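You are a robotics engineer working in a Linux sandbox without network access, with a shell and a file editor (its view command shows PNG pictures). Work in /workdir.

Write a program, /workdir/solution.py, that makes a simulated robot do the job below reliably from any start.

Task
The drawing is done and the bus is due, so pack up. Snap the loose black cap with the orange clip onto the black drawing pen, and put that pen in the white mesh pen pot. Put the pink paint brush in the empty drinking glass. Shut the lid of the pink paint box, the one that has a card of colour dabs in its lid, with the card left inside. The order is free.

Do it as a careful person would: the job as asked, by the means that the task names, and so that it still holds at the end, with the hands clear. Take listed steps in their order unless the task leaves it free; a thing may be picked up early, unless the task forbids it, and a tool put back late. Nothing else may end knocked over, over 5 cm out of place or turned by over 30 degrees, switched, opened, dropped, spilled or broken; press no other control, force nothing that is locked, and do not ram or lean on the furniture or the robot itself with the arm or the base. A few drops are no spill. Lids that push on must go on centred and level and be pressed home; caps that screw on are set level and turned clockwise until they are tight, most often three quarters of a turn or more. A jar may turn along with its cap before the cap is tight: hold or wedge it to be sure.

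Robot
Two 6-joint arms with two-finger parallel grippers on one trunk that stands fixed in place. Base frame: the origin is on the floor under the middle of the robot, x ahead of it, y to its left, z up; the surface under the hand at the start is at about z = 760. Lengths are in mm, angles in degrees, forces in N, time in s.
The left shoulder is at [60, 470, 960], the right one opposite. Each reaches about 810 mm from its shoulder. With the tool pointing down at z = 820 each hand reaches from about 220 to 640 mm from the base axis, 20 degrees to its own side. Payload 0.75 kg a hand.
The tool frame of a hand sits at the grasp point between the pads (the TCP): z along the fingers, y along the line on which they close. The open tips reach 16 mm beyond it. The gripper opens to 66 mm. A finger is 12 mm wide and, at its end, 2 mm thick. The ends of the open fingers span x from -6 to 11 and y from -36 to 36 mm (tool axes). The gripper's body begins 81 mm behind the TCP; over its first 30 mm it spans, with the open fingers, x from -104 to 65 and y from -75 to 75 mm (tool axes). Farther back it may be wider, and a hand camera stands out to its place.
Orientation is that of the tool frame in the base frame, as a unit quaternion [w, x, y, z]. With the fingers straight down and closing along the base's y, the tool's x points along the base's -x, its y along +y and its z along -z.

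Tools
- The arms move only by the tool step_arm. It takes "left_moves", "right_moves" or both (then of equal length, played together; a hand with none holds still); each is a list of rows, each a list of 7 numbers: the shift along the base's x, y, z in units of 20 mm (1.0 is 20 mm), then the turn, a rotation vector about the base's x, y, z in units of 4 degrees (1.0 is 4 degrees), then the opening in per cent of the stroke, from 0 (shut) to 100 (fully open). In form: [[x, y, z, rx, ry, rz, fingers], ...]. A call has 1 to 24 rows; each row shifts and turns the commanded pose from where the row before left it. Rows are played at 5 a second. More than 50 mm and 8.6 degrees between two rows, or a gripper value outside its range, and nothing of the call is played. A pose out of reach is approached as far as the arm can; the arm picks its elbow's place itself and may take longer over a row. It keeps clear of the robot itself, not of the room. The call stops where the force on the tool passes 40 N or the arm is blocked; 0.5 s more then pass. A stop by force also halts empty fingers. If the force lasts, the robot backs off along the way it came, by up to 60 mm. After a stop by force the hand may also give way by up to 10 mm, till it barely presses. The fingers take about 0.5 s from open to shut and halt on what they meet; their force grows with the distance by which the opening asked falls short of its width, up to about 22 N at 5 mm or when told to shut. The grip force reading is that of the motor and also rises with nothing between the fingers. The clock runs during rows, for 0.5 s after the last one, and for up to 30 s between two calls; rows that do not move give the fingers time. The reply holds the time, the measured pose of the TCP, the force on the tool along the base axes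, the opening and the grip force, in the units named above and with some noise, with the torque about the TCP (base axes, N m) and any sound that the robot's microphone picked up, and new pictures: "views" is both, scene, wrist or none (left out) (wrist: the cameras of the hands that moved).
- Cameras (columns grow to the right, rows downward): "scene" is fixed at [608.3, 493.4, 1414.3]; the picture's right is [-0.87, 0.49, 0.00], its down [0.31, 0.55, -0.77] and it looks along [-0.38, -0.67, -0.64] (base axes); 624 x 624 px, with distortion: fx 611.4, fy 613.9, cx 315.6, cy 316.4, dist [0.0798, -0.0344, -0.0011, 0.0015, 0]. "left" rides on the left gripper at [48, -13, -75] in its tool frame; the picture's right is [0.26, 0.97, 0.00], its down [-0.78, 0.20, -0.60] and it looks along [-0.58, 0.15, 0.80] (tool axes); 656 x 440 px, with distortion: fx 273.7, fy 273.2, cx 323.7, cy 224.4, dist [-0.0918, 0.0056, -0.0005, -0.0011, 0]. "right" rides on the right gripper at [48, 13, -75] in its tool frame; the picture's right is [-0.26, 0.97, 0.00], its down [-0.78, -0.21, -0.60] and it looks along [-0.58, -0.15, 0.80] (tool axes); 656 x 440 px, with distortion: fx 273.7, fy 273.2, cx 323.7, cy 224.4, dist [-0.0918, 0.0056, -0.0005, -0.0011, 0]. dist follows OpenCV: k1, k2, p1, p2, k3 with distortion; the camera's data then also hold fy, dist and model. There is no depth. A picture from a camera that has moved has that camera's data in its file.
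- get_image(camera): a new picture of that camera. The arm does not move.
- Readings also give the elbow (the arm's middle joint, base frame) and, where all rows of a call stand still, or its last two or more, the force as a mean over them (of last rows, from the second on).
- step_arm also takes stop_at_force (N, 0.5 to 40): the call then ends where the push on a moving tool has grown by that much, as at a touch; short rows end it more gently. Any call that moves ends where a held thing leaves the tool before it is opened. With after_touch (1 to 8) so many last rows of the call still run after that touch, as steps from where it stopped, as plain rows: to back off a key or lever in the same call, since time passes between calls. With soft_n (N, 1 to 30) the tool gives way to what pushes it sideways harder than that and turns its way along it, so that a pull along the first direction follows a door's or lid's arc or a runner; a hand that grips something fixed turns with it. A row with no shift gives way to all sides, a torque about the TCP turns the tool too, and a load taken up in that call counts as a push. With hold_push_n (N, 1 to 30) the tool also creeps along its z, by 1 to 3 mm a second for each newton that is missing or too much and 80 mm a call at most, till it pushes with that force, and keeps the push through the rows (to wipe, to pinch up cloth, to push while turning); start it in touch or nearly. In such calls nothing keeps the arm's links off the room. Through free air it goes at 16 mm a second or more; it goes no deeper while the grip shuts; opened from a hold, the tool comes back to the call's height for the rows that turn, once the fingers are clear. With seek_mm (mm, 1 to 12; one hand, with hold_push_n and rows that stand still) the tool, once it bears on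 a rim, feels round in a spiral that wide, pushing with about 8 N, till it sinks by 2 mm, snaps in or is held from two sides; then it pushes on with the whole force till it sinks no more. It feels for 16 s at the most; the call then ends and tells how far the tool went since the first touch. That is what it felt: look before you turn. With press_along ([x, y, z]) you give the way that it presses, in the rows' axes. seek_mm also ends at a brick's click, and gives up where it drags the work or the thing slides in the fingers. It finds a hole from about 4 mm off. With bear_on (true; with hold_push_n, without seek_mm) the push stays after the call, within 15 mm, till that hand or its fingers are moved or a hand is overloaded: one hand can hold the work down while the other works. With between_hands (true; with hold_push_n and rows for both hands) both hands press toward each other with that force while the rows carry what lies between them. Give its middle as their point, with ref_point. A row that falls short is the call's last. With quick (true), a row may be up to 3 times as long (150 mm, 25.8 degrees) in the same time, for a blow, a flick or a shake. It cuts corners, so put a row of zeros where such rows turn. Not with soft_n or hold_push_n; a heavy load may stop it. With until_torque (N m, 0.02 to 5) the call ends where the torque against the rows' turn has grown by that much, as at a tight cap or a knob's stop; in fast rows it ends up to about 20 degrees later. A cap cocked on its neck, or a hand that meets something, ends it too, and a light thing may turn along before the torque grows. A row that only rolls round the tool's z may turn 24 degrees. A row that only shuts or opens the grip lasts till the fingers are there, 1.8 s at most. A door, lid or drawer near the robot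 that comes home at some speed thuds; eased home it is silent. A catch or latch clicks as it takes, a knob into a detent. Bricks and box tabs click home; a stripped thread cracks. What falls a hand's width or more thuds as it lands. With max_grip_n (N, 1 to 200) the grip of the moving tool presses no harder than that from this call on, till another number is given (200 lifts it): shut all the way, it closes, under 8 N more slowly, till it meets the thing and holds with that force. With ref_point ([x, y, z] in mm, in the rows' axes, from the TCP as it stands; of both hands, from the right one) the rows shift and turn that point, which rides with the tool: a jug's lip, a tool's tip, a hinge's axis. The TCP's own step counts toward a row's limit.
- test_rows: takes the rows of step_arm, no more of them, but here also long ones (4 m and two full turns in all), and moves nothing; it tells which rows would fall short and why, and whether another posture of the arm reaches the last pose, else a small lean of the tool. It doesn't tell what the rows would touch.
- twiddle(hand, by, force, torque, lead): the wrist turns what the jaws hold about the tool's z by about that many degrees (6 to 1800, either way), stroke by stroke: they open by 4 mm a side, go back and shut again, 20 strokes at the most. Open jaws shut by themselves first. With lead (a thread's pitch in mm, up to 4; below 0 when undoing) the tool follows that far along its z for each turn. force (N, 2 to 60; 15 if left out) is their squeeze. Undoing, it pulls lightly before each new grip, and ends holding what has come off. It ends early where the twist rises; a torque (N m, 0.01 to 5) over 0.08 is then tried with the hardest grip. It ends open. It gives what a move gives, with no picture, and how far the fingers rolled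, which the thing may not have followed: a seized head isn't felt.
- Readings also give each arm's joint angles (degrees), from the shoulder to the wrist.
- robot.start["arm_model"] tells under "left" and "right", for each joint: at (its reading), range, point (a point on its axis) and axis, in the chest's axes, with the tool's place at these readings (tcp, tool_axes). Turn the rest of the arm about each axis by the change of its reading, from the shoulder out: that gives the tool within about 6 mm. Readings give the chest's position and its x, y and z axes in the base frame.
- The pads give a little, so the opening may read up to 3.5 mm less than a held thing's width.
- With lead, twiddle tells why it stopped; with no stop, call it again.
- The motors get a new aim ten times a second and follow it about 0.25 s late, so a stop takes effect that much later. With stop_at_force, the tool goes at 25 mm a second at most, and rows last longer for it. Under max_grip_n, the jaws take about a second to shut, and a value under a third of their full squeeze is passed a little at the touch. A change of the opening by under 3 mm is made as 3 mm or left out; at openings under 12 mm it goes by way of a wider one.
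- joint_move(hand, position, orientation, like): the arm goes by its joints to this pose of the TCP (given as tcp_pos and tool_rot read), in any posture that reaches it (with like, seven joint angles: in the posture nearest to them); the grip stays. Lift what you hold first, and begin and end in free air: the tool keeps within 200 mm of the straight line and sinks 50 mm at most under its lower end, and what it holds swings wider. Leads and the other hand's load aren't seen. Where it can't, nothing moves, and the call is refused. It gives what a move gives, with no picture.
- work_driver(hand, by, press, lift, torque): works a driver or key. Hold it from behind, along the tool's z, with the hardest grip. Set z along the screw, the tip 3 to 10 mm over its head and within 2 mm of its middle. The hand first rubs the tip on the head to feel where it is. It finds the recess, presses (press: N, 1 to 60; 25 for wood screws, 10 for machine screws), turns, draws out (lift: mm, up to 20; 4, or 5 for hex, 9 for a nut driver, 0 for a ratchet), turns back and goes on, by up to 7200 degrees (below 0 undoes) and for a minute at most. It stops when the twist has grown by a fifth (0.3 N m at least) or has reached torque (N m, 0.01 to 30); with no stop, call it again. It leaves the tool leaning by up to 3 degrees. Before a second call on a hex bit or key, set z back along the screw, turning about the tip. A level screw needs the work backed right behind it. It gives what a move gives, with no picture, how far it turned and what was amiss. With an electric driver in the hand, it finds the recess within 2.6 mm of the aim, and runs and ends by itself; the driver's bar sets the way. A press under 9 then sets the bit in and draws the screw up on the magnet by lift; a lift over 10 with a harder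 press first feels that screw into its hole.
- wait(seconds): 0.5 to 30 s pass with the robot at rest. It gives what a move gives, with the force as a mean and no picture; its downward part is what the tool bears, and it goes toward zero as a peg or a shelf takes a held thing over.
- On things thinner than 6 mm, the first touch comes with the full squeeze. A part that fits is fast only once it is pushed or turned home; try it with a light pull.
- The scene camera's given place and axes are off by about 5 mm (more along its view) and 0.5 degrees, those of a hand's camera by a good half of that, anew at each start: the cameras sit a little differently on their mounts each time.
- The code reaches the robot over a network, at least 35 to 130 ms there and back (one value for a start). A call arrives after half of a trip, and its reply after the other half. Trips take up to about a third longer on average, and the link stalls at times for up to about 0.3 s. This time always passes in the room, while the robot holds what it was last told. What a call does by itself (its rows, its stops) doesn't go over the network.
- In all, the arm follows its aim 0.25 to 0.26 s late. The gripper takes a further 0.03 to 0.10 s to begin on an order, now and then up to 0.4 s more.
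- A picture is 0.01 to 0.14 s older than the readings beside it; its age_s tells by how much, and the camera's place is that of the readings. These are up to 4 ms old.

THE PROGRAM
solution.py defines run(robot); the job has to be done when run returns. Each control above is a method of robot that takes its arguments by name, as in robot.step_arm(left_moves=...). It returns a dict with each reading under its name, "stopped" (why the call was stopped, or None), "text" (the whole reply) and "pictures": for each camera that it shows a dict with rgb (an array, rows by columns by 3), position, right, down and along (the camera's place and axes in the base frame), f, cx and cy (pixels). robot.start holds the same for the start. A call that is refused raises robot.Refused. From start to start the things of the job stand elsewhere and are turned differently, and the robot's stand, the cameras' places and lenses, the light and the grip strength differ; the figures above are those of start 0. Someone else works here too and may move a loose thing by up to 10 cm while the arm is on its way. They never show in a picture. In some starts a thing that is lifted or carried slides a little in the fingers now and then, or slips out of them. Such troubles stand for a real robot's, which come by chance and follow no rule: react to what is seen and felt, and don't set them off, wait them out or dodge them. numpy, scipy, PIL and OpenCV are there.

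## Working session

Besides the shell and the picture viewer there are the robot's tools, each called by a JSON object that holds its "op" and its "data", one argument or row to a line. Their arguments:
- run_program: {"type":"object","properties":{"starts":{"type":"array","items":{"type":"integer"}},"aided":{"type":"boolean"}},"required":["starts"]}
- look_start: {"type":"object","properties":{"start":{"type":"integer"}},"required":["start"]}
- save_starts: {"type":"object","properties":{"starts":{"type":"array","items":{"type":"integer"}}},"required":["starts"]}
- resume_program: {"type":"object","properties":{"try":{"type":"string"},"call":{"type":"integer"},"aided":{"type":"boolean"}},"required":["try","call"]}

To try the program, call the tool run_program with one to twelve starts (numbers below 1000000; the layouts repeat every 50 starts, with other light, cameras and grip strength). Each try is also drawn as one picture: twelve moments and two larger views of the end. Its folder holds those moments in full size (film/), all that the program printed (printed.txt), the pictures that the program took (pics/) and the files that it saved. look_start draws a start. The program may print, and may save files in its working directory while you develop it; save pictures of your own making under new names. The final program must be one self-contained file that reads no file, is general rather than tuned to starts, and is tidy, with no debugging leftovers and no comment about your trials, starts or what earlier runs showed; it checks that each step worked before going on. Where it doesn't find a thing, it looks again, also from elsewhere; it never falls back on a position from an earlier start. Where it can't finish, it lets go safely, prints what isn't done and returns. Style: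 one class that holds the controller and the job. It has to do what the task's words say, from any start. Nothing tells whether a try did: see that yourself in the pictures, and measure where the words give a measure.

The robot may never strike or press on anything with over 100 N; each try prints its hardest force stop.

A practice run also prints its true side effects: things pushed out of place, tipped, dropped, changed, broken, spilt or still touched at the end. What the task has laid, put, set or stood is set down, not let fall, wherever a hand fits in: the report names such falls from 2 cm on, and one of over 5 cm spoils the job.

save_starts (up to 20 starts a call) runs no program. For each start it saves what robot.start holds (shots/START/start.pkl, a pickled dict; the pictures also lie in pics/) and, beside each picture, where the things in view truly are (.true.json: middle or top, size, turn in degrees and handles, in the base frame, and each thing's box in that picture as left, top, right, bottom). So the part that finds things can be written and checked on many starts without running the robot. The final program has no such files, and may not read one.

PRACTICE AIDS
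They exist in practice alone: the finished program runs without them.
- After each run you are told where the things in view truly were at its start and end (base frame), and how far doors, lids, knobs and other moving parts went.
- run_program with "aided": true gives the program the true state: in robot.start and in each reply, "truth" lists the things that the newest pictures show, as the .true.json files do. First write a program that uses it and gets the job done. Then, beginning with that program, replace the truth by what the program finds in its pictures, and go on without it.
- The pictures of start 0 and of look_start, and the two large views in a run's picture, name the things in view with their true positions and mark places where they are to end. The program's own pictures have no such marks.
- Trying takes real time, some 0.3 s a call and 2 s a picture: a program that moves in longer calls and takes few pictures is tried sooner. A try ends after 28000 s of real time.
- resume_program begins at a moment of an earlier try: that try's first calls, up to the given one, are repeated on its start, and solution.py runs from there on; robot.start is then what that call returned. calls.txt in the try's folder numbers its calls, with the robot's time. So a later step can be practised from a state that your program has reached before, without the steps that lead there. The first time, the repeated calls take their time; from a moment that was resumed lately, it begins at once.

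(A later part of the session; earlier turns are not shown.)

```bash
cd /workdir; ls -la . dev dev/parts; cat solution.py; wc -l dev/parts/*
```

```text
.:
total 44
drwxr-xr-x  8 agent agent 4096 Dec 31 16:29 .
drwxr-xr-x 22 root  root  4096 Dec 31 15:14 ..
drwxr-xr-x  4 agent agent 4096 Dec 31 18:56 dev
drwxr-xr-x  2 agent agent 4096 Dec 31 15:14 pics
drwxr-xr-x 37 agent agent 4096 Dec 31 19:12 runs
drwxr-xr-x 32 agent agent 4096 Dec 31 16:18 shots
-rw-r--r--  1 agent agent  257 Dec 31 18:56 solution.py
drwxr-xr-x  3 agent agent 4096 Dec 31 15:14 start0
drwxr-xr-x  2 agent agent 4096 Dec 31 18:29 view

dev:
total 320
drwxr-xr-x 4 agent agent  4096 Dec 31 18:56 .
drwxr-xr-x 8 agent agent  4096 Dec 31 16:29 ..
drwxr-xr-x 2 agent agent  4096 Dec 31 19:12 __pycache__
-rwxr-xr-x 1 agent agent    80 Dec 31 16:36 build.sh
-rw-r--r-- 1 agent agent  2120 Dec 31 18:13 cal2.py
-rw-r--r-- 1 agent agent  2095 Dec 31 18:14 cal3.py
-rw-r--r-- 1 agent agent  1016 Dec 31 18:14 cal4.py
-rw-r--r-- 1 agent agent  1152 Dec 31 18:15 cal5.py
-rw-r--r-- 1 agent agent 64873 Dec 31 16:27 cal_004_start0.pkl
-rw-r--r-- 1 agent agent 68045 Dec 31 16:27 cal_004_start4.pkl
-rw-r--r-- 1 agent agent  3087 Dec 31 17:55 capx.py
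-rw-r--r-- 1 agent agent 77449 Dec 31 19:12 core.py
-rw-r--r-- 1 agent agent  1210 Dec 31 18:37 data.py
-rw-r--r-- 1 agent agent  2324 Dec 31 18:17 exp.py
-rw-r--r-- 1 agent agent  2323 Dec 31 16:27 fit.py
-rw-r--r-- 1 agent agent  1339 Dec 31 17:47 fr.py
-rw-r--r-- 1 agent agent  2320 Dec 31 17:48 fr2.py
-rw-r--r-- 1 agent agent   911 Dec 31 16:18 mont.py
-rw-r--r-- 1 agent agent   596 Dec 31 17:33 ov.py
drwxr-xr-x 2 agent agent  4096 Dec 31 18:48 parts
-rw-r--r-- 1 agent agent  3051 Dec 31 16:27 pnp.py
-rw-r--r-- 1 agent agent  1070 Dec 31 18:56 show.py
-rw-r--r-- 1 agent agent   138 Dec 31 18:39 sub.py
-rw-r--r-- 1 agent agent  1876 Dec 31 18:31 t1.py
-rw-r--r-- 1 agent agent  1148 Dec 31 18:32 t2.py
-rw-r--r-- 1 agent agent  1325 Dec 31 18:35 t3.py
-rw-r--r-- 1 agent agent   754 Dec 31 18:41 t4.py
-rw-r--r-- 1 agent agent  4754 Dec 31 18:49 trial.py
-rw-r--r-- 1 agent agent   238 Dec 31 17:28 truth.py
-rw-r--r-- 1 agent agent  2892 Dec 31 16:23 xb.py

dev/parts:
total 100
drwxr-xr-x 2 agent agent  4096 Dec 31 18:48 .
drwxr-xr-x 4 agent agent  4096 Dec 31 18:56 ..
-rw-r--r-- 1 agent agent  5933 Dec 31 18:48 00_head.py
-rw-r--r-- 1 agent agent 10521 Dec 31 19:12 10_arm.py
-rw-r--r-- 1 agent agent 13355 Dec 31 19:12 20_move.py
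-rw-r--r-- 1 agent agent  8128 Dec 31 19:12 30_cam.py
-rw-r--r-- 1 agent agent  9146 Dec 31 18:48 40_box.py
-rw-r--r-- 1 agent agent 13840 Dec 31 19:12 50_find.py
-rw-r--r-- 1 agent agent  7885 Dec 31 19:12 60_hand.py
-rw-r--r-- 1 agent agent  8641 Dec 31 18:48 70_job.py
import sys; sys.path.insert(0,'/workdir/dev')
from trial import *
def run(robot):
    job=load_state(Trial,robot,'/workdir/runs/019_start0/shut_lid.state')
    job.step('cap_pen') and job.step('stow','capped pen','pot') and job.step('stow','brush','glass')
  138 dev/parts/00_head.py
  220 dev/parts/10_arm.py
  258 dev/parts/20_move.py
  144 dev/parts/30_cam.py
  164 dev/parts/40_box.py
  240 dev/parts/50_find.py
  158 dev/parts/60_hand.py
  169 dev/parts/70_job.py
 1491 total
```

```bash
cd /workdir/dev/parts; cat 00_head.py 10_arm.py
```

```text
"""Packs up after drawing: caps the pen and puts it in the pen pot, stands the
paint brush in the glass and shuts the paint box.

Lengths are in mm and angles in degrees, in the robot's base frame.
"""
import itertools
from types import SimpleNamespace as Record

import cv2
import numpy as np
from scipy.optimize import least_squares
from scipy.spatial.transform import Rotation

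HANDS = ("left", "right")
X, Y, Z = np.eye(3)
TABLE = 760.0
PLATFORM = np.array([175.0, 700.0, 835.0])  # half sizes of the robot's own stand
VESSEL_ROOM = 105.0  # kept clear above the table until the pot and the glass are found
CLUTTER_HEIGHT = 250.0  # kept clear above the table on either side of the work

# Each joint's give (degrees per N m of weight) and friction (degrees, and per N m).
JOINT_GIVE = np.array([0, 0.183, 0.105, 0.49, 0.17, 0])
JOINT_FRICTION = np.array([0.15, 0.53, 0.42, 0.17, 0.22, 0.18])
JOINT_LOAD_FRICTION = np.array([0, 0.086, 0, 0, 0, 0])

# The gripper: full opening, how far the tips reach past the TCP, and spheres
# (x, y, z, radius in tool axes) round one finger (y from its pad) and the body.
STROKE = 66.0
TIP = 16.0
FINGER = np.array([[2, 0, 10, 6], [2, 2, 0, 10], [1, 5, -16, 14], [0, 9, -34, 19],
                   [0, 14, -56, 25]], float)
BODY = np.array([[x, y, -95, 16] for x in (-12, 12) for y in (-62, -31, 0, 31, 62)]
                + [[48, -13, -77, 15], [48, 13, -77, 15], [-75, 0, -118, 37],
                   [-5, 0, -130, 42], [0, 0, -190, 44]], float)
PICK_OPENING = 24.0
RETREAT = 40.0
PAD = np.array([2.3, 0.0, 7.0])  # where a thing is best held
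# A finger's outline as cameras see it: z, least and greatest x, and thickness.
FINGER_OUTLINE = ((TIP + 1.5, -5.5, 10.5, 6), (-25, -19, 20, 25), (-45, -26, 26, 42), (-70, -26, 26, 44))

# The paint box, in its own frame: origin on the table under the middle of the
# body, x towards the hinge.
BOX_HALF = np.array([60.0, 80.0])
BOX_HEIGHT = 22.0
LID_LENGTH = 121.0
LID_THICK = 12.0
PANS = np.array([[-24.7 + 20.6 * row, -61.8 + 18.55 * column, 19.0]
                 for row in range(4) for column in range(7)])
PAN_COLOURS = np.array([list(bytes.fromhex(colour)) for colour in """
    2a201d 312c2c 36241d 69692d 3d2a20 5d7c1f 974721
    2a3226 333790 4db678 2b8788 2d2737 2d6aac 2a616f
    42234a de321f ae351e 76201a 9d223c f43c2b e4282e
    f09b42 ee7046 d8941e f1832d eccf37 f2b32d ebc488""".split()], float)
DABS = np.array([[-33.5 - 20.3 * row, -61.0 + 17.1 * column, 4.5]  # in the lid's frame
                 for row in range(4) for column in range(7)])

# The pot and the glass: outer size, the rim's circle and half width, and the floor's height and radius.
VESSELS = {"pot": Record(radius=41.0, height=98.0, rim=39.0, rim_height=95.0, band=2.5, floor=3.0,
                         foot=36.0),
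           "glass": Record(radius=38.0, height=105.0, rim=35.0, rim_height=102.5, band=1.5, floor=10.0,
                           foot=25.0)}

# The slim things, each measured from one end: the pen from its nib, the cap from
# its mouth, the capped pen from the cap's top and the brush from the handle's tip.
# Each has radii along it, blunt ends, a mark (colour, from, to, off the axis) and
# the score from which a sighting of it counts.
TONE, GLINT, ORANGE, PINK, BLACK, SEEN = range(6)
RODS = {
    "pen": Record(length=127.0, radius=5.0, ends=[1], mark=(GLINT, 4, 8, 0), sure=0.27,
                  profile=([12, 20, 40, 126], [2.8, 4.3, 4.9, 4.9])),
    "cap": Record(length=37.0, radius=6.0, ends=[0, 1], mark=(ORANGE, 12, 29, 6.8), sure=0.25,
                  profile=([1, 34], [5.8, 5.8])),
    "capped pen": Record(length=136.5, radius=5.5, ends=[0, 1], mark=(ORANGE, 8, 25, 6.8), sure=0.27,
                         profile=([3, 37, 38, 135], [5.8, 5.8, 4.7, 4.9])),
    "brush": Record(length=190.0, radius=3.8, ends=[0], mark=(PINK, 3, 141, 0), sure=0.45,
                    profile=([2, 120, 144, 180], [1.9, 4.0, 3.1, 2.4]))}
CAP_DEPTH = 27.5  # how far the nib goes into the cap

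# How each is taken: how far along it, the angle between it and the fingers, and
# which side of the hand its first end may face (1 is the camera's).
GRASPS = {"pen": Record(along=(50, 54), slant=(52, 68), sides=(1,)),
          "cap": Record(along=(24, 25), slant=(128, 165), sides=(1, -1)),
          "capped pen": Record(along=(44, 48), slant=(45, 68), sides=(1, -1)),
          "brush": Record(along=(118, 130), slant=(85, 120), sides=(1, -1))}
# The same for a hand that takes a thing only to pass it on.
PASSING_GRASPS = {"pen": Record(along=(98, 108), slant=(80, 125), sides=(1, -1)),
                  "capped pen": Record(along=(95, 115), slant=(80, 125), sides=(1, -1)),
                  "brush": Record(along=(55, 70), slant=(55, 100), sides=(1, -1))}


class Trouble(Exception):
    """A step did not work out."""


def unit(vector):
    return vector / np.linalg.norm(vector)


def turn(axis, angle):
    """The rotation by an angle about a unit axis."""
    x, y, z = axis
    cross = np.array([[0, -z, y], [z, 0, -x], [-y, x, 0]])
    angle = np.radians(angle)
    return np.eye(3) + np.sin(angle) * cross + (1 - np.cos(angle)) * cross @ cross


def rotation(vector):
    return Rotation.from_rotvec(vector, degrees=True).as_matrix()


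def rotation_vector(matrix):
    return Rotation.from_matrix(matrix).as_rotvec(degrees=True)


def heading(angle):
    """The level unit vector that points so many degrees left of ahead."""
    return turn(Z, angle)[:, 0]


def bearing(vector):
    return np.degrees(np.arctan2(vector[1], vector[0]))


def angle_between(a, b):
    return np.degrees(np.arccos(np.clip(unit(a) @ unit(b), -1, 1)))


def frame(z, x):
    """Axes with this z and an x as near as can be to the one given."""
    z = unit(z)
    x = unit(x - z * (x @ z))
    return np.column_stack([x, np.cross(z, x), z])


def blur(image, sigma):
    return cv2.GaussianBlur(np.asarray(image, np.float32), (0, 0), sigma)


class PackUp:
    """The controller and the job."""

    def __init__(self, robot):
        self.robot = robot
        self.state = robot.start
        self.random = np.random.default_rng(0)
        self.arm = {hand: self.describe_arm(hand) for hand in HANDS}
        for hand in HANDS:
            q = self.motor_joints(hand)
            self.arm[hand].aim = q + 0.75 * self.lead(hand, q, 0)
        self.box = None
        self.lane = None
        self.vessels = {}
        self.rods = {}  # the slim things that are on the table, as last seen
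        self.homes = {}  # where each was taken from
        self.heard = ""

    # ------------------------------------------------------------ kinematics

    def describe_arm(self, hand):
        """An arm's dimensions and the state that its controller keeps."""
        model = self.state["arm_model"][hand]
        point = np.array(model["point"])
        upper = point[3] - point[1]
        picture = self.state["pictures"][hand]
        tcp, axes = self.read_pose(hand)
        return Record(
            side=np.sign(model["axis"][0][2]),
            shoulder=point[1] + self.state["chest position"],
            upper=np.linalg.norm(upper),
            crank=angle_between(upper, Z) - model["at"][1],
            fore=np.linalg.norm(point[5] - point[3]),
            tool=np.linalg.norm(model["tcp"] - point[5]),
            limits=np.delete(np.array(model["range"]), 2, axis=0),
            lens=axes.T @ (picture["position"] - tcp),
            lens_axes=axes.T @ frame(picture["along"], picture["right"]),
            offset=np.zeros(6),     # true minus read joint angles
            stand=np.eye(3),        # how the arm's base is tilted
            mount=np.zeros(6),      # the camera's shift and turn on its mount
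            aim=None,               # the commanded joint angles
            way=np.zeros(6),        # the way each joint was last driven
            opening=STROKE,
            load=None,              # the slim thing that it holds, in tool axes
            passing=False)          # whether it holds that only to pass it on

    def chain(self, hand, q, stand=None):
        """Each joint's place and axis, then the TCP's place and axes."""
        arm = self.arm[hand]
        base = (arm.stand if stand is None else stand) @ turn(Z, arm.side * q[0])
        elbow = arm.shoulder + arm.upper * base @ turn(Y, q[1] + arm.crank)[:, 2]
        fore = base @ turn(Y, q[1] + q[2]) @ turn(Z, arm.side * q[3])
        wrist = elbow + arm.fore * fore[:, 2]
        tool = fore @ turn(Y, q[4]) @ turn(Z, arm.side * q[5])
        places = np.array([arm.shoulder, arm.shoulder, elbow, wrist, wrist, wrist])
        axes = np.array([arm.side * base[:, 2], base[:, 1], base[:, 1], arm.side * fore[:, 2],
                         fore[:, 1], arm.side * tool[:, 2]])
        return places, axes, wrist + arm.tool * tool[:, 2], tool

    def forward(self, hand, q):
        return self.chain(hand, q)[2:]

    def nominal(self, hand, q):
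        """The pose that the robot itself reckons for these joint readings."""
        return self.chain(hand, q, np.eye(3))[2:]

    def jacobian(self, hand, q):
        places, axes, tcp, _ = self.chain(hand, q)
        return np.vstack([np.radians(np.cross(axes, tcp - places)).T, axes.T])

    def inverse(self, hand, tcp, axes):
        """Joint angles for a pose, whether or not they are within the limits."""
        arm = self.arm[hand]
        wrist = (tcp - arm.tool * axes[:, 2] - arm.shoulder) @ arm.stand
        span = np.linalg.norm(wrist)
        inner = [np.degrees(np.arccos(np.clip((a * a + span * span - b * b) / (2 * a * span), -1, 1)))
                 for a, b in ((arm.upper, arm.fore), (arm.fore, arm.upper))]
        slope = angle_between(wrist, Z)
        shoulder = slope - inner[0] - arm.crank
        rest = (arm.stand @ turn(Z, bearing(wrist)) @ turn(Y, slope + inner[1])).T @ axes
        return np.array([arm.side * bearing(wrist), shoulder, slope + inner[1] - shoulder,
                         arm.side * bearing(rest[:, 2]), angle_between(rest[:, 2], Z),
                         arm.side * bearing([-rest[2, 0], rest[2, 1]])])

    def joint_margin(self, hand, q):
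        """Degrees left to the nearest limit, stretched elbow or straight wrist."""
        arm = self.arm[hand]
        low, high = arm.limits.T + [[4], [-4]]
        low[2] = arm.crank + 19
        low[4] = 14
        return min((q - low).min(), (high - q).min())

    def read_pose(self, hand):
        w, x, y, z = self.state[hand + "_tool_rot"]
        return np.array(self.state[hand + "_tcp_pos"]), Rotation.from_quat([x, y, z, w]).as_matrix()

    def motor_joints(self, hand):
        """The joint readings, refined by the finer reading of the tool's pose."""
        q = np.delete(self.state[hand + "_joint angles"], 2)
        tcp, axes = self.nominal(hand, q)
        read_tcp, read_axes = self.read_pose(hand)
        weight = np.array([0.6, 0.6, 0.6, 1, 1, 1])
        miss = np.r_[read_tcp - tcp, rotation_vector(read_axes @ axes.T)]
        system = np.vstack([weight[:, None] * self.jacobian(hand, q), np.eye(6)])
        return q + np.linalg.lstsq(system, np.r_[weight * miss, np.zeros(6)], rcond=None)[0]

    def joints(self, hand):
        return self.motor_joints(hand) + self.arm[hand].offset

    def pose(self, hand):
        return self.forward(hand, self.joints(hand))

    def held(self, hand):
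        """A hand's load as it lies in the base frame."""
        load = self.arm[hand].load
        tcp, axes = self.pose(hand)
        return Record(name=load.name, end=tcp + axes @ load.end, axes=axes @ load.axes)

    @staticmethod
    def as_load(rod, tcp, axes):
        """A slim thing in the axes of a tool that has shut on it, and so centred it."""
        local = axes.T @ rod.axes
        return Record(name=rod.name, end=axes.T @ (rod.end - tcp) * [1, 0, 1],
                      axes=frame(local[:, 2] * [1, 0, 1], local[:, 0]))

    @staticmethod
    def carrying(load, end, axis, closing):
        """The tool pose that has a load's end at a place and its axis and the fingers' closing along these."""
        axes = frame(axis, closing) @ frame(load.axes[:, 2], Y).T
        return end - axes @ load.end, axes

    @staticmethod
    def middle(rod):
        return rod.end + rod.axes[:, 2] * RODS[rod.name].length / 2

    # ------------------------------------------------------------- clearance

    def hand_spheres(self, opening):
        """Spheres round the gripper, in tool axes; the fingers' come first."""
        finger = FINGER + [0, opening / 2, 0, 0]
        return np.vstack([finger, finger * [1, -1, 1, 1], BODY])

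    @staticmethod
    def rod_spheres(rod):
        kind = RODS[rod.name]
        along = np.linspace(kind.radius, kind.length - kind.radius, 16)[:, None]
        return np.c_[rod.end + along * rod.axes[:, 2], np.full(16, kind.radius)]

    def spheres(self, hand, q, opening=None, loaded=True):
        """Spheres round the gripper, the forearm and what the hand holds."""
        arm = self.arm[hand]
        places, _, tcp, axes = self.chain(hand, q)
        local = self.hand_spheres(arm.opening if opening is None else opening)
        if loaded and arm.load:
            local = np.vstack([local, self.rod_spheres(arm.load)])
        forearm = places[2] + np.linspace(0, 0.8, 5)[:, None] * (places[3] - places[2])
        return np.vstack([np.c_[tcp + local[:, :3] @ axes.T, local[:, 3]],
                          np.c_[forearm, np.full(5, 40)]])

    def room_gap(self, spheres, ignore=()):
        """Each sphere's distance from the nearest thing that stands on the table."""
        points = spheres[:, :3]
        gaps = [points[:, 2] - TABLE - VESSEL_ROOM] if len(self.vessels) < len(VESSELS) else []

        def block(local, half):
            outside = np.abs(local) - half
            return np.linalg.norm(np.maximum(outside, 0), axis=1) + np.minimum(outside.max(1), 0)

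        for name, vessel in self.vessels.items():
            if name not in ignore:
                local = np.c_[np.linalg.norm(points[:, :2] - vessel.place[:2], axis=1), points[:, 2] - TABLE]
                gaps.append(block(local, [vessel.radius, vessel.height]))
        for name, rod in self.rods.items():
            if name not in ignore:
                along = np.clip((points - rod.end) @ rod.axes[:, 2], 0, RODS[name].length)
                gaps.append(np.linalg.norm(points - rod.end - along[:, None] * rod.axes[:, 2], axis=1)
                            - RODS[name].radius)
        gaps.append(block(points, PLATFORM))
        if self.lane:
            for wall, side in ((self.lane.left, 1), (self.lane.right, -1)):
                middle = [self.lane.front + 1000, wall + 1000 * side, TABLE]
                gaps.append(block(points - middle, [1000, 1000, CLUTTER_HEIGHT]))
        if self.box and "box" not in ignore:
            local = (points - self.box.place) @ turn(Z, self.box.yaw)
            gaps.append(block(local, [*BOX_HALF, BOX_HEIGHT]))
            hinge, axes = self.lid_frame(self.box, self.box.lid)
            half = np.array([LID_LENGTH / 2, BOX_HALF[1], LID_THICK / 2])
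            gaps.append(block((points - hinge) @ axes - half * [-1, 0, 1], half))
        return np.min(gaps, axis=0) - spheres[:, 3]

    def clearance(self, hand, q, opening=None, ignore=()):
        """The least distance from an arm to the things, the table and the other arm.

        The fingers and their load may come down to the table; the rest stays
        above whatever low clutter lies on it.
        """
        own = self.spheres(hand, q, opening)
        gap = self.room_gap(own, ignore).min()
        bulky = own[2 * len(FINGER):][own[2 * len(FINGER):, 3] > 10]
        gap = min(gap, (bulky[:, 2] - bulky[:, 3]).min() - TABLE - 22)
        if "arm" not in ignore:
            other = self.other(hand)
            gap = min(gap, self.sphere_gap(own, self.spheres(other, self.arm[other].aim)))
        return gap

    @staticmethod
    def sphere_gap(a, b):
        apart = np.linalg.norm(a[:, None, :3] - b[None, :, :3], axis=2)
        return (apart - a[:, None, 3] - b[None, :, 3]).min()

    @staticmethod
    def other(hand):
        return HANDS[1 - HANDS.index(hand)]

    @staticmethod
    def lid_frame(box, angle):
        """The hinge's middle and the lid's axes: it runs along -x, z is its outside."""
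        axes = turn(Z, box.yaw)
        return box.place + axes @ [BOX_HALF[0], 0, BOX_HEIGHT], axes @ turn(Y, angle)
```

```bash
cd /workdir/dev/parts; cat 20_move.py 30_cam.py
```

```text
    # ---------------------------------------------------------------- motion

    def slack(self, hand, q):
        """How far each joint sags under its command, and how far friction lets it trail."""
        places, axes, _, tool = self.chain(hand, q)
        weights = np.array([0.0181 * (places[2] - places[0]), 0.0131 * (places[3] - places[2]), tool[:, 2]])
        borne = np.array([weights[first:].sum(0) for first in (0, 0, 1, 2, 2, 2)])
        torque = (axes * np.cross(borne, Z)).sum(1)
        return -JOINT_GIVE * torque, JOINT_FRICTION + JOINT_LOAD_FRICTION * abs(torque)

    def lead(self, hand, q, way):
        """How far the command must be ahead of joints that slide this way (1, -1 or 0 for at rest)."""
        sag, trail = self.slack(hand, q)
        return way * trail - sag

    def command(self, hand, aims, **options):
        """Sends rows that take the commanded joint angles through this list."""
        arm = self.arm[hand]
        poses = [self.nominal(hand, q) for q in [arm.aim, *aims]]
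        rows = np.array([[*((tcp - tcp0) / 20), *(rotation_vector(axes @ axes0.T) / 4), 100 * arm.opening / STROKE]
                         for (tcp0, axes0), (tcp, axes) in zip(poses, poses[1:])]).tolist()
        arm.aim = aims[-1]
        for first in range(0, len(rows), 24):
            self.state = self.robot.step_arm(**{hand + "_moves": rows[first:first + 24]}, **options)
            self.heard += " ".join(line for line in self.state["text"].splitlines() if "heard" in line)
            halted = HANDS if self.state["stopped"] else [hand] * ("out of reach" in self.state["text"])
            for each in halted:
                self.arm[each].aim, self.arm[each].way = self.motor_joints(each), np.zeros(6)
            self.check_loads()
            if halted:
                return False
        return True

    def check_loads(self):
        for hand, arm in self.arm.items():
            if arm.load and self.state[hand + "_grip_width"] < 2:
                lost, arm.load = self.held(hand), None
                axes = frame(heading(bearing(lost.axes[:, 2])), Z)
                below = np.r_[self.middle(lost)[:2], TABLE + RODS[lost.name].radius]
                self.rods[lost.name] = Record(name=lost.name, axes=axes, score=0,
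                                              end=below - axes[:, 2] * RODS[lost.name].length / 2)
                raise Trouble("the %s slipped out of the %s hand" % (lost.name, hand))

    def follow(self, hand, path, **options):
        """Drives an arm along a list of true joint angles, making up for sag and friction.

        A joint that only goes on a little keeps the lead that it has.
        """
        arm = self.arm[hand]
        last = first = self.joints(hand)
        kept = arm.aim - (last - arm.offset) - self.lead(hand, last, arm.way)
        aims = [arm.aim]
        for q in path:
            way = np.where(abs(q - last) > 0.02, np.sign(q - last), arm.way)
            kept *= (way == arm.way) & (abs(q - first) < 0.6)
            arm.way, last = way, q
            goal = q - arm.offset + self.lead(hand, q, way) + kept
            aims += list(np.linspace(aims[-1], goal, self.row_count(hand, aims[-1], goal, 45, 8) + 1)[1:])
        return self.command(hand, aims[1:], **options)

    def row_count(self, hand, start, end, shift, twist):
        """How many rows of at most this shift and twist lie between two postures."""
        (tcp0, axes0), (tcp, axes) = self.forward(hand, start), self.forward(hand, end)
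        return int(np.ceil(max(np.linalg.norm(tcp - tcp0) / shift,
                               np.linalg.norm(rotation_vector(axes @ axes0.T)) / twist, 1e-6)))

    def sweep(self, hand, start, end):
        """An eased path in joint space. A stretched elbow goes slowly, since its
        friction would else read as a blow on the tool."""
        marks = np.linspace(start, end, 9)
        pace = []
        for a, b in zip(marks, marks[1:]):
            elbow_step = np.interp(min(a[2], b[2]), [30, 70], [1.2, 7])
            pace.append(max(self.row_count(hand, a, b, 3, 0.65) / 10, abs(b[2] - a[2]) / elbow_step))
        count = int(sum(pace)) + 3
        speed = np.minimum(np.minimum(np.arange(count), np.arange(count)[::-1]) + 1, 3)
        parts = np.interp(np.cumsum(speed) / speed.sum(), np.cumsum([0, *pace]) / sum(pace), np.linspace(0, 1, 9))
        return list(start + parts[:, None] * (end - start))

    def line(self, hand, start, end, step=10.0):
        """Joint angles along the straight line between two poses; None if out of reach."""
        shift, twist = end[0] - start[0], rotation_vector(end[1] @ start[1].T)
        count = int(max(np.linalg.norm(shift) / step, np.linalg.norm(twist) / 4)) + 1
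        path = np.array([self.inverse(hand, start[0] + part * shift, rotation(part * twist) @ start[1])
                         for part in np.linspace(0, 1, count + 1)])
        if abs(np.diff(path, axis=0)).max() > 25 or min(self.joint_margin(hand, q) for q in path[1:]) < -3:
            return None
        return list(path[1:])

    def settle(self, hand, goal, tolerance=1.0, point=TIP * Z):
        """Nudges an arm until a point of its tool is where these joint angles would put it.

        The big joints move in jerks, so they are left alone once they are
        near, and the wrist takes up the rest across the fingers.
        """
        tcp, axes = self.forward(hand, goal)
        weight = np.zeros((6, 6))
        weight[:3, :3] = np.diag([1, 1, 0.4]) @ axes.T
        weight[:3, 3:] = weight[:3, :3] @ np.radians(np.cross(np.eye(3), axes @ point)).T
        weight[3:, 3:] = 0.3 * np.eye(3)
        tries = np.zeros(6)
        for _ in range(5):
            q = self.joints(hand)
            now, now_axes = self.forward(hand, q)
            miss = weight @ np.r_[tcp - now, rotation_vector(axes @ now_axes.T)]
            if np.linalg.norm(miss) < tolerance:
                return
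            jacobian = weight @ self.jacobian(hand, q)
            best = None
            for big in ([], [0], [1], [2], [0, 1], [0, 2], [1, 2], [0, 1, 2]):
                used = big + [3, 4, 5]
                step = np.zeros(6)
                step[used] = np.linalg.lstsq(jacobian[:, used], miss, rcond=None)[0]
                back = step * self.arm[hand].way < 0
                cost = np.linalg.norm(miss - jacobian @ step) + (0.15 + 0.25 * back)[big].sum()
                if best is None or cost < best[0]:
                    best = cost, step
            step = 0.85 * best[1] * (abs(best[1]) > 0.05)
            if not self.follow(hand, [q + step * (1 + 0.6 * tries)]):
                return
            stuck = abs(self.joints(hand) - q) < 0.3 * abs(step)
            tries = stuck * np.minimum(tries + 1, 2)

    def glide(self, hand, tcp, axes=None, step=10.0, tolerance=None, **options):
        """Moves the tool in a straight line."""
        start = self.pose(hand)
        path = self.line(hand, start, (tcp, start[1] if axes is None else axes), step)
        if path is None:
            raise Trouble("a straight move is out of reach")
        done = self.follow(hand, path, **options)
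        if done and tolerance:
            self.settle(hand, path[-1], tolerance)
        return done

    def route(self, hand, goal):
        """A clear way to these joint angles, on which a load stays above the table; None if there is none."""
        start = self.joints(hand)

        def gap(q):
            spheres = self.spheres(hand, q)
            gaps = [self.clearance(hand, q), (spheres[:, 2] - spheres[:, 3]).min() - TABLE - 10]
            if self.arm[hand].load:
                gaps.append(self.forward(hand, q)[0][0] - self.lane.front + 45)
            return min(gaps)

        def raised(q, lift):
            tcp, axes = self.forward(hand, q)
            back = unit((self.arm[hand].shoulder - tcp) * [1, 1, 0])
            return self.inverse(hand, tcp + lift * (Z + 0.4 * back), axes)

        def scattered():
            return raised((start + goal) / 2, self.random.uniform(0, 200)) + self.random.normal(0, 15, 6)

        ends = np.array([start, goal])
        end_gaps = np.array([gap(start), gap(goal)]) - 2
        routes = [[]] + [[raised(start, up), raised(goal, down)]
                         for up, down in ((0, 50), (50, 0), (30, 80), (80, 30), (90, 90), (160, 160), (240, 240))]
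        routes += [[scattered()] for _ in range(40)]
        routes += [[raised(start, 50), scattered(), raised(goal, 50)] for _ in range(60)]
        for wanted in (22, 8):
            for marks in routes:
                if all(self.joint_margin(hand, q) > 0 for q in marks):
                    marks = [start, *marks, goal]
                    path = [q for a, b in zip(marks, marks[1:]) for q in self.sweep(hand, a, b)]
                    # Near a tight start or goal, less room has to do.
                    if all(gap(q) >= min(wanted, *(end_gaps + 0.3 * abs(ends - q).max(1))) for q in path):
                        return path
        return None

    def travel(self, hand, goal, tolerance=None):
        """Takes an arm to these joint angles. A stop on the way may be mere friction, so it tries again."""
        for _ in range(3):
            path = self.route(hand, goal)
            if not path:
                raise Trouble("no clear way for the %s arm" % hand)
            if self.follow(hand, path):
                return self.settle(hand, goal, tolerance) if tolerance else None
        raise Trouble("the %s arm was stopped on its way" % hand)

    def press(self, hand, force):
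        """Leans on what the tool touches with about this force, without pushing it sideways."""
        arm = self.arm[hand]
        q = self.joints(hand)
        torque = np.degrees(force @ self.jacobian(hand, q)[:3]) / 1000
        arm.way = np.clip(torque, -1, 1)
        goal = q - arm.offset + self.lead(hand, q, arm.way) + 0.65 * JOINT_GIVE * torque
        return self.command(hand, np.linspace(arm.aim, goal, self.row_count(hand, arm.aim, goal, 3, 3) + 1)[1:])

    def relax(self, hand):
        """Brings the command to where the joints neither pull nor push."""
        arm = self.arm[hand]
        q = self.joints(hand)
        arm.way = np.zeros(6)
        goal = q - arm.offset + self.lead(hand, q, arm.way)
        self.command(hand, np.linspace(arm.aim, goal, self.row_count(hand, arm.aim, goal, 20, 6) + 1)[1:])

    def grip(self, hand, opening, **options):
        """Sets the fingers; gives the width that they come to."""
        arm = self.arm[hand]
        arm.opening = opening
        self.command(hand, [arm.aim], **options)
        return self.state[hand + "_grip_width"]

    def park(self, hand):
        arm = self.arm[hand]
        place = arm.shoulder + [190, 150 * arm.side, 150]
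        q = self.inverse(hand, place, frame(-Z, -heading(35 * arm.side)))
        if abs(q - self.joints(hand)).max() > 5:
            self.travel(hand, q)

    def make_way(self, hand, point):
        """Takes a hand away from where the other is to work; a load stays low over the table."""
        if not self.arm[hand].load:
            return self.park(hand)
        tcp, axes = self.pose(hand)

        def rate(x, y, z, yaw):
            place = np.array([x, y, z])
            plan = self.ease(hand, [(place, turn(Z, yaw) @ axes)], needed=20)
            if plan:
                apart = np.linalg.norm(self.spheres(hand, plan.postures[0])[:, :2] - point[:2], axis=1).min()
                plan.score += min(apart, 190) / 2 - z / 10 - np.linalg.norm(place - tcp) / 30 - abs(yaw) / 10
            return plan

        sideways = sorted(point[1] + self.arm[hand].side * np.array([80, 330]))
        plan = self.best_of(rate, [self.lane.front, sideways[0], TABLE + 50, -60],
                            [self.lane.front + 130, sideways[1], TABLE + 280, 60], 500)
        if plan:
            self.travel(hand, plan.postures[0])

    # -------------------------------------------------------------- planning

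    def best_of(self, rate, low, high, count=1200):
        """A random search for the values to which rate() gives the plan of the highest score."""
        low, high = np.array([low, high], float)
        best = None
        for index in range(3 * count):
            values = self.random.uniform(low, high)
            if best and index > 0.6 * count:
                values = np.clip(best.values + 0.2 * (values - (low + high) / 2), low, high)
            plan = rate(*values)
            if plan and (not best or plan.score > best.score):
                best, plan.values = plan, values
            if best and index > count and (index - count) % (count // 3) == 0:
                break
        return best

    def ease(self, hand, poses, opening=None, ignore=(), needed=3):
        """A plan for a run of tool poses, scored by how far it keeps from limits and things; None if too near."""
        postures = [self.inverse(hand, *pose) for pose in poses]
        margin = min(self.joint_margin(hand, q) for q in postures)
        if margin < 4 or abs(np.diff(postures, axis=0)).max(initial=0) > 50:
            return None
        gap = min(self.clearance(hand, q, opening, ignore) for q in postures)
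        if gap < needed:
            return None
        return Record(hand=hand, poses=poses, postures=postures, score=min(margin, 22) + min(gap, 18))

    # --------------------------------------------------------------- cameras

    def look(self, hand, shown=None):
        """A new picture of a hand's camera, with the camera's place and the picture's features."""
        self.state = self.robot.wait(seconds=0.5)
        self.check_loads()
        picture = self.robot.get_image(camera=hand)["pictures"][hand]
        view = Record(camera=hand, q=self.motor_joints(hand), rgb=picture["rgb"].astype(np.float32),
                      focal=np.array([picture["f"], picture["fy"]]),
                      middle=np.array([picture["cx"], picture["cy"]]),
                      dist=np.array(picture["dist"], float))
        view.place, view.axes = self.hand_camera(hand, view.q)
        view.maps = self.features(view.rgb, self.free_sight(view, shown))
        return view

    def hand_camera(self, hand, reading):
        """Place and axes of a hand's camera at these joint readings."""
        arm = self.arm[hand]
        tcp, axes = self.forward(hand, reading + arm.offset)
        return (tcp + axes @ (arm.lens + arm.lens_axes @ arm.mount[:3]),
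                axes @ arm.lens_axes @ rotation(arm.mount[3:]))

    def vantages(self, hand, target, distances, count, accept):
        """Postures, as unlike each other as can be, from which a hand's camera has a free sight of a point."""
        arm = self.arm[hand]
        outward = bearing(target - arm.shoulder)
        other = self.spheres(self.other(hand), self.joints(self.other(hand)), loaded=False)
        postures = []
        for _ in range(6000):
            yaw, pitch, roll, spin = self.random.uniform([-45, -15, -40, -110], [45, 75, 40, 110])
            axes = turn(Z, outward + yaw) @ turn(X, roll) @ turn(Y, 180 - pitch) @ turn(Z, spin)
            aside = [-0.2, self.random.uniform(-0.5, 0.5), 1] if arm.load else [-0.35, -0.13 * arm.side, 1]
            sight = axes @ unit(np.array(aside))
            if not accept(sight):
                continue
            distance = self.random.uniform(*distances)
            q = self.inverse(hand, target - sight * distance - axes @ arm.lens, axes)
            if abs(q[3]) > 130 or self.joint_margin(hand, q) < 10:
                continue
            line = np.c_[target - np.linspace(25, distance - 30, 16)[:, None] * sight, np.zeros(16)]
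            own = self.spheres(hand, q)[len(FINGER) * 2 + len(BODY):]
            if (self.clearance(hand, q, None if arm.load else STROKE) > 25 and self.sphere_gap(line, own) > 8
                    and self.sphere_gap(line, other) > 3 and (not self.rods or self.room_gap(line, RODS).min() > 1)):
                postures.append(q)
                if len(postures) == 14 * count:
                    break
        if not postures:
            return []
        scaled = np.array(postures) * [2, 1.5, 1, 1, 1.5, 0.6]
        chosen = [np.abs(postures - self.joints(hand)).max(1).argmin()]
        while len(chosen) < min(count, len(postures)):
            chosen.append(np.linalg.norm(scaled[:, None] - scaled[chosen], axis=2).min(1).argmax())
        return sorted((postures[i] for i in chosen), key=lambda q: abs(q[5] - postures[chosen[0]][5]))

    def look_at(self, hand, target, distances, count, accept=lambda sight: sight[2] < -0.6, shown=None):
        """Pictures of a point from several sides."""
        views = []
        for q in self.vantages(hand, target, distances, count, accept):
            if not self.route(hand, q):
                continue
            self.travel(hand, q)
            if not self.arm[hand].load and self.arm[hand].opening < STROKE:
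                self.grip(hand, STROKE)
            views.append(self.look(hand, shown))
        return views

    @staticmethod
    def project(view, points, camera=None):
        """Pixels of points; those behind or far beside the camera go off the picture."""
        place, axes = camera or (view.place, view.axes)
        local = (points - place) @ axes
        depth = local[..., 2]
        x, y = (local[..., i] / np.maximum(depth, 1e-3) for i in (0, 1))
        square = x * x + y * y
        k1, k2, p1, p2, k3 = view.dist
        radial = 1 + square * (k1 + square * (k2 + square * k3))
        bent = np.stack([x * radial + 2 * p1 * x * y + p2 * (square + 2 * x * x),
                         y * radial + p1 * (square + 2 * y * y) + 2 * p2 * x * y], axis=-1)
        return np.where(((depth > 1) & (square < 4.5))[..., None], bent * view.focal + view.middle, -1e4)

    @staticmethod
    def rays(view, pixels):
        matrix = np.array([[view.focal[0], 0, view.middle[0]], [0, view.focal[1], view.middle[1]], [0, 0, 1]])
        flat = cv2.undistortPointsIter(np.asarray(pixels, float).reshape(-1, 1, 2), matrix, view.dist,
                                       None, None, (cv2.TERM_CRITERIA_COUNT, 20, 0))[:, 0]
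        rays = np.c_[flat, np.ones(len(flat))] @ view.axes.T
        return rays / np.linalg.norm(rays, axis=1, keepdims=True)

    def unproject(self, view, pixels, height):
        """The points at this height that the pixels show."""
        rays = self.rays(view, pixels)
        return view.place + rays * (height - view.place[2]) / rays[:, 2:]

    def free_sight(self, view, shown=None):
        """1 where a view is not blocked by the arms or their loads, bar the load of the hand shown."""
        mask = np.ones(view.rgb.shape[:2], np.float32)
        circle = np.exp(2j * np.pi * np.arange(12) / 12)[:, None]

        def cover(points):
            pixels = self.project(view, points)
            if (pixels[:, 0] > -5e3).any():
                cv2.fillConvexPoly(mask, cv2.convexHull(pixels[pixels[:, 0] > -5e3].astype(np.int32)), 0)

        for hand in HANDS:
            tcp, axes = self.pose(hand)
            half = self.state[hand + "_grip_width"] / 2
            corners = np.array([[x, half + y, z] for z, low, high, outer in FINGER_OUTLINE
                                for x in (low, high) for y in (-2, outer)])
            edges = np.vstack([np.linspace(a, b, 8) for a, b in itertools.combinations(corners, 2)])
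            for side in (-1, 1):
                cover(tcp + (edges * [1, side, 1]) @ axes.T)
            spheres = self.spheres(hand, self.joints(hand), loaded=False)[2 * len(FINGER):] * (hand != view.camera)
            if self.arm[hand].load and hand != shown:
                spheres = np.vstack([spheres, self.rod_spheres(self.held(hand)) + [0, 0, 0, 3]])
            for sphere in spheres[spheres[:, 3] > 0]:
                across = frame(sphere[:3] - view.place, view.axes[:, 0])
                cover(sphere[:3] + 1.2 * sphere[3] * (circle.real * across[:, 0] + circle.imag * across[:, 1]))
        return mask

    @staticmethod
    def features(rgb, mask):
        """Maps of what the things are told by, in the order of TONE to SEEN."""
        smooth = blur(rgb, 0.6) + 15
        red, green, blue = np.log(smooth).transpose(2, 0, 1)
        tone = np.log(smooth.mean(2))
        ground = cv2.morphologyEx(tone, cv2.MORPH_OPEN, np.ones((9, 9), np.uint8))
        glint = (tone - ground - 0.25) / 0.9 * (ground < 4.7) - 2 * abs(red - blue - blur(red - blue, 6))
        orange = np.minimum(red - green, green - blue) / 0.3 - 1
        pink = np.minimum(red - green, 2 * (blue - green) + 0.4) / 0.4 - 0.7
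        black = np.minimum((5.15 - np.maximum(red, blue)) / 0.4, 2 - abs(red - blue) / 0.35)
        return np.dstack([tone, *np.clip([glint, orange, pink, black], 0, 1), mask]).astype(np.float32)

    def sample(self, view, image, points):
        """An image's values where these points lie; zero off the picture."""
        pixels = self.project(view, points).astype(np.float32)
        values = cv2.remap(image, pixels.reshape(len(pixels), -1, 2), None, cv2.INTER_LINEAR)
        return values.reshape(pixels.shape[:-1] + image.shape[2:])

    @staticmethod
    def level_grid(low, high, height, step):
        """Points of a level rectangle: rows run along x, columns along y."""
        x, y = np.meshgrid(np.arange(low[0], high[0], step), np.arange(low[1], high[1], step), indexing="ij")
        return np.stack([x, y, np.full_like(x, height)], axis=-1)
```

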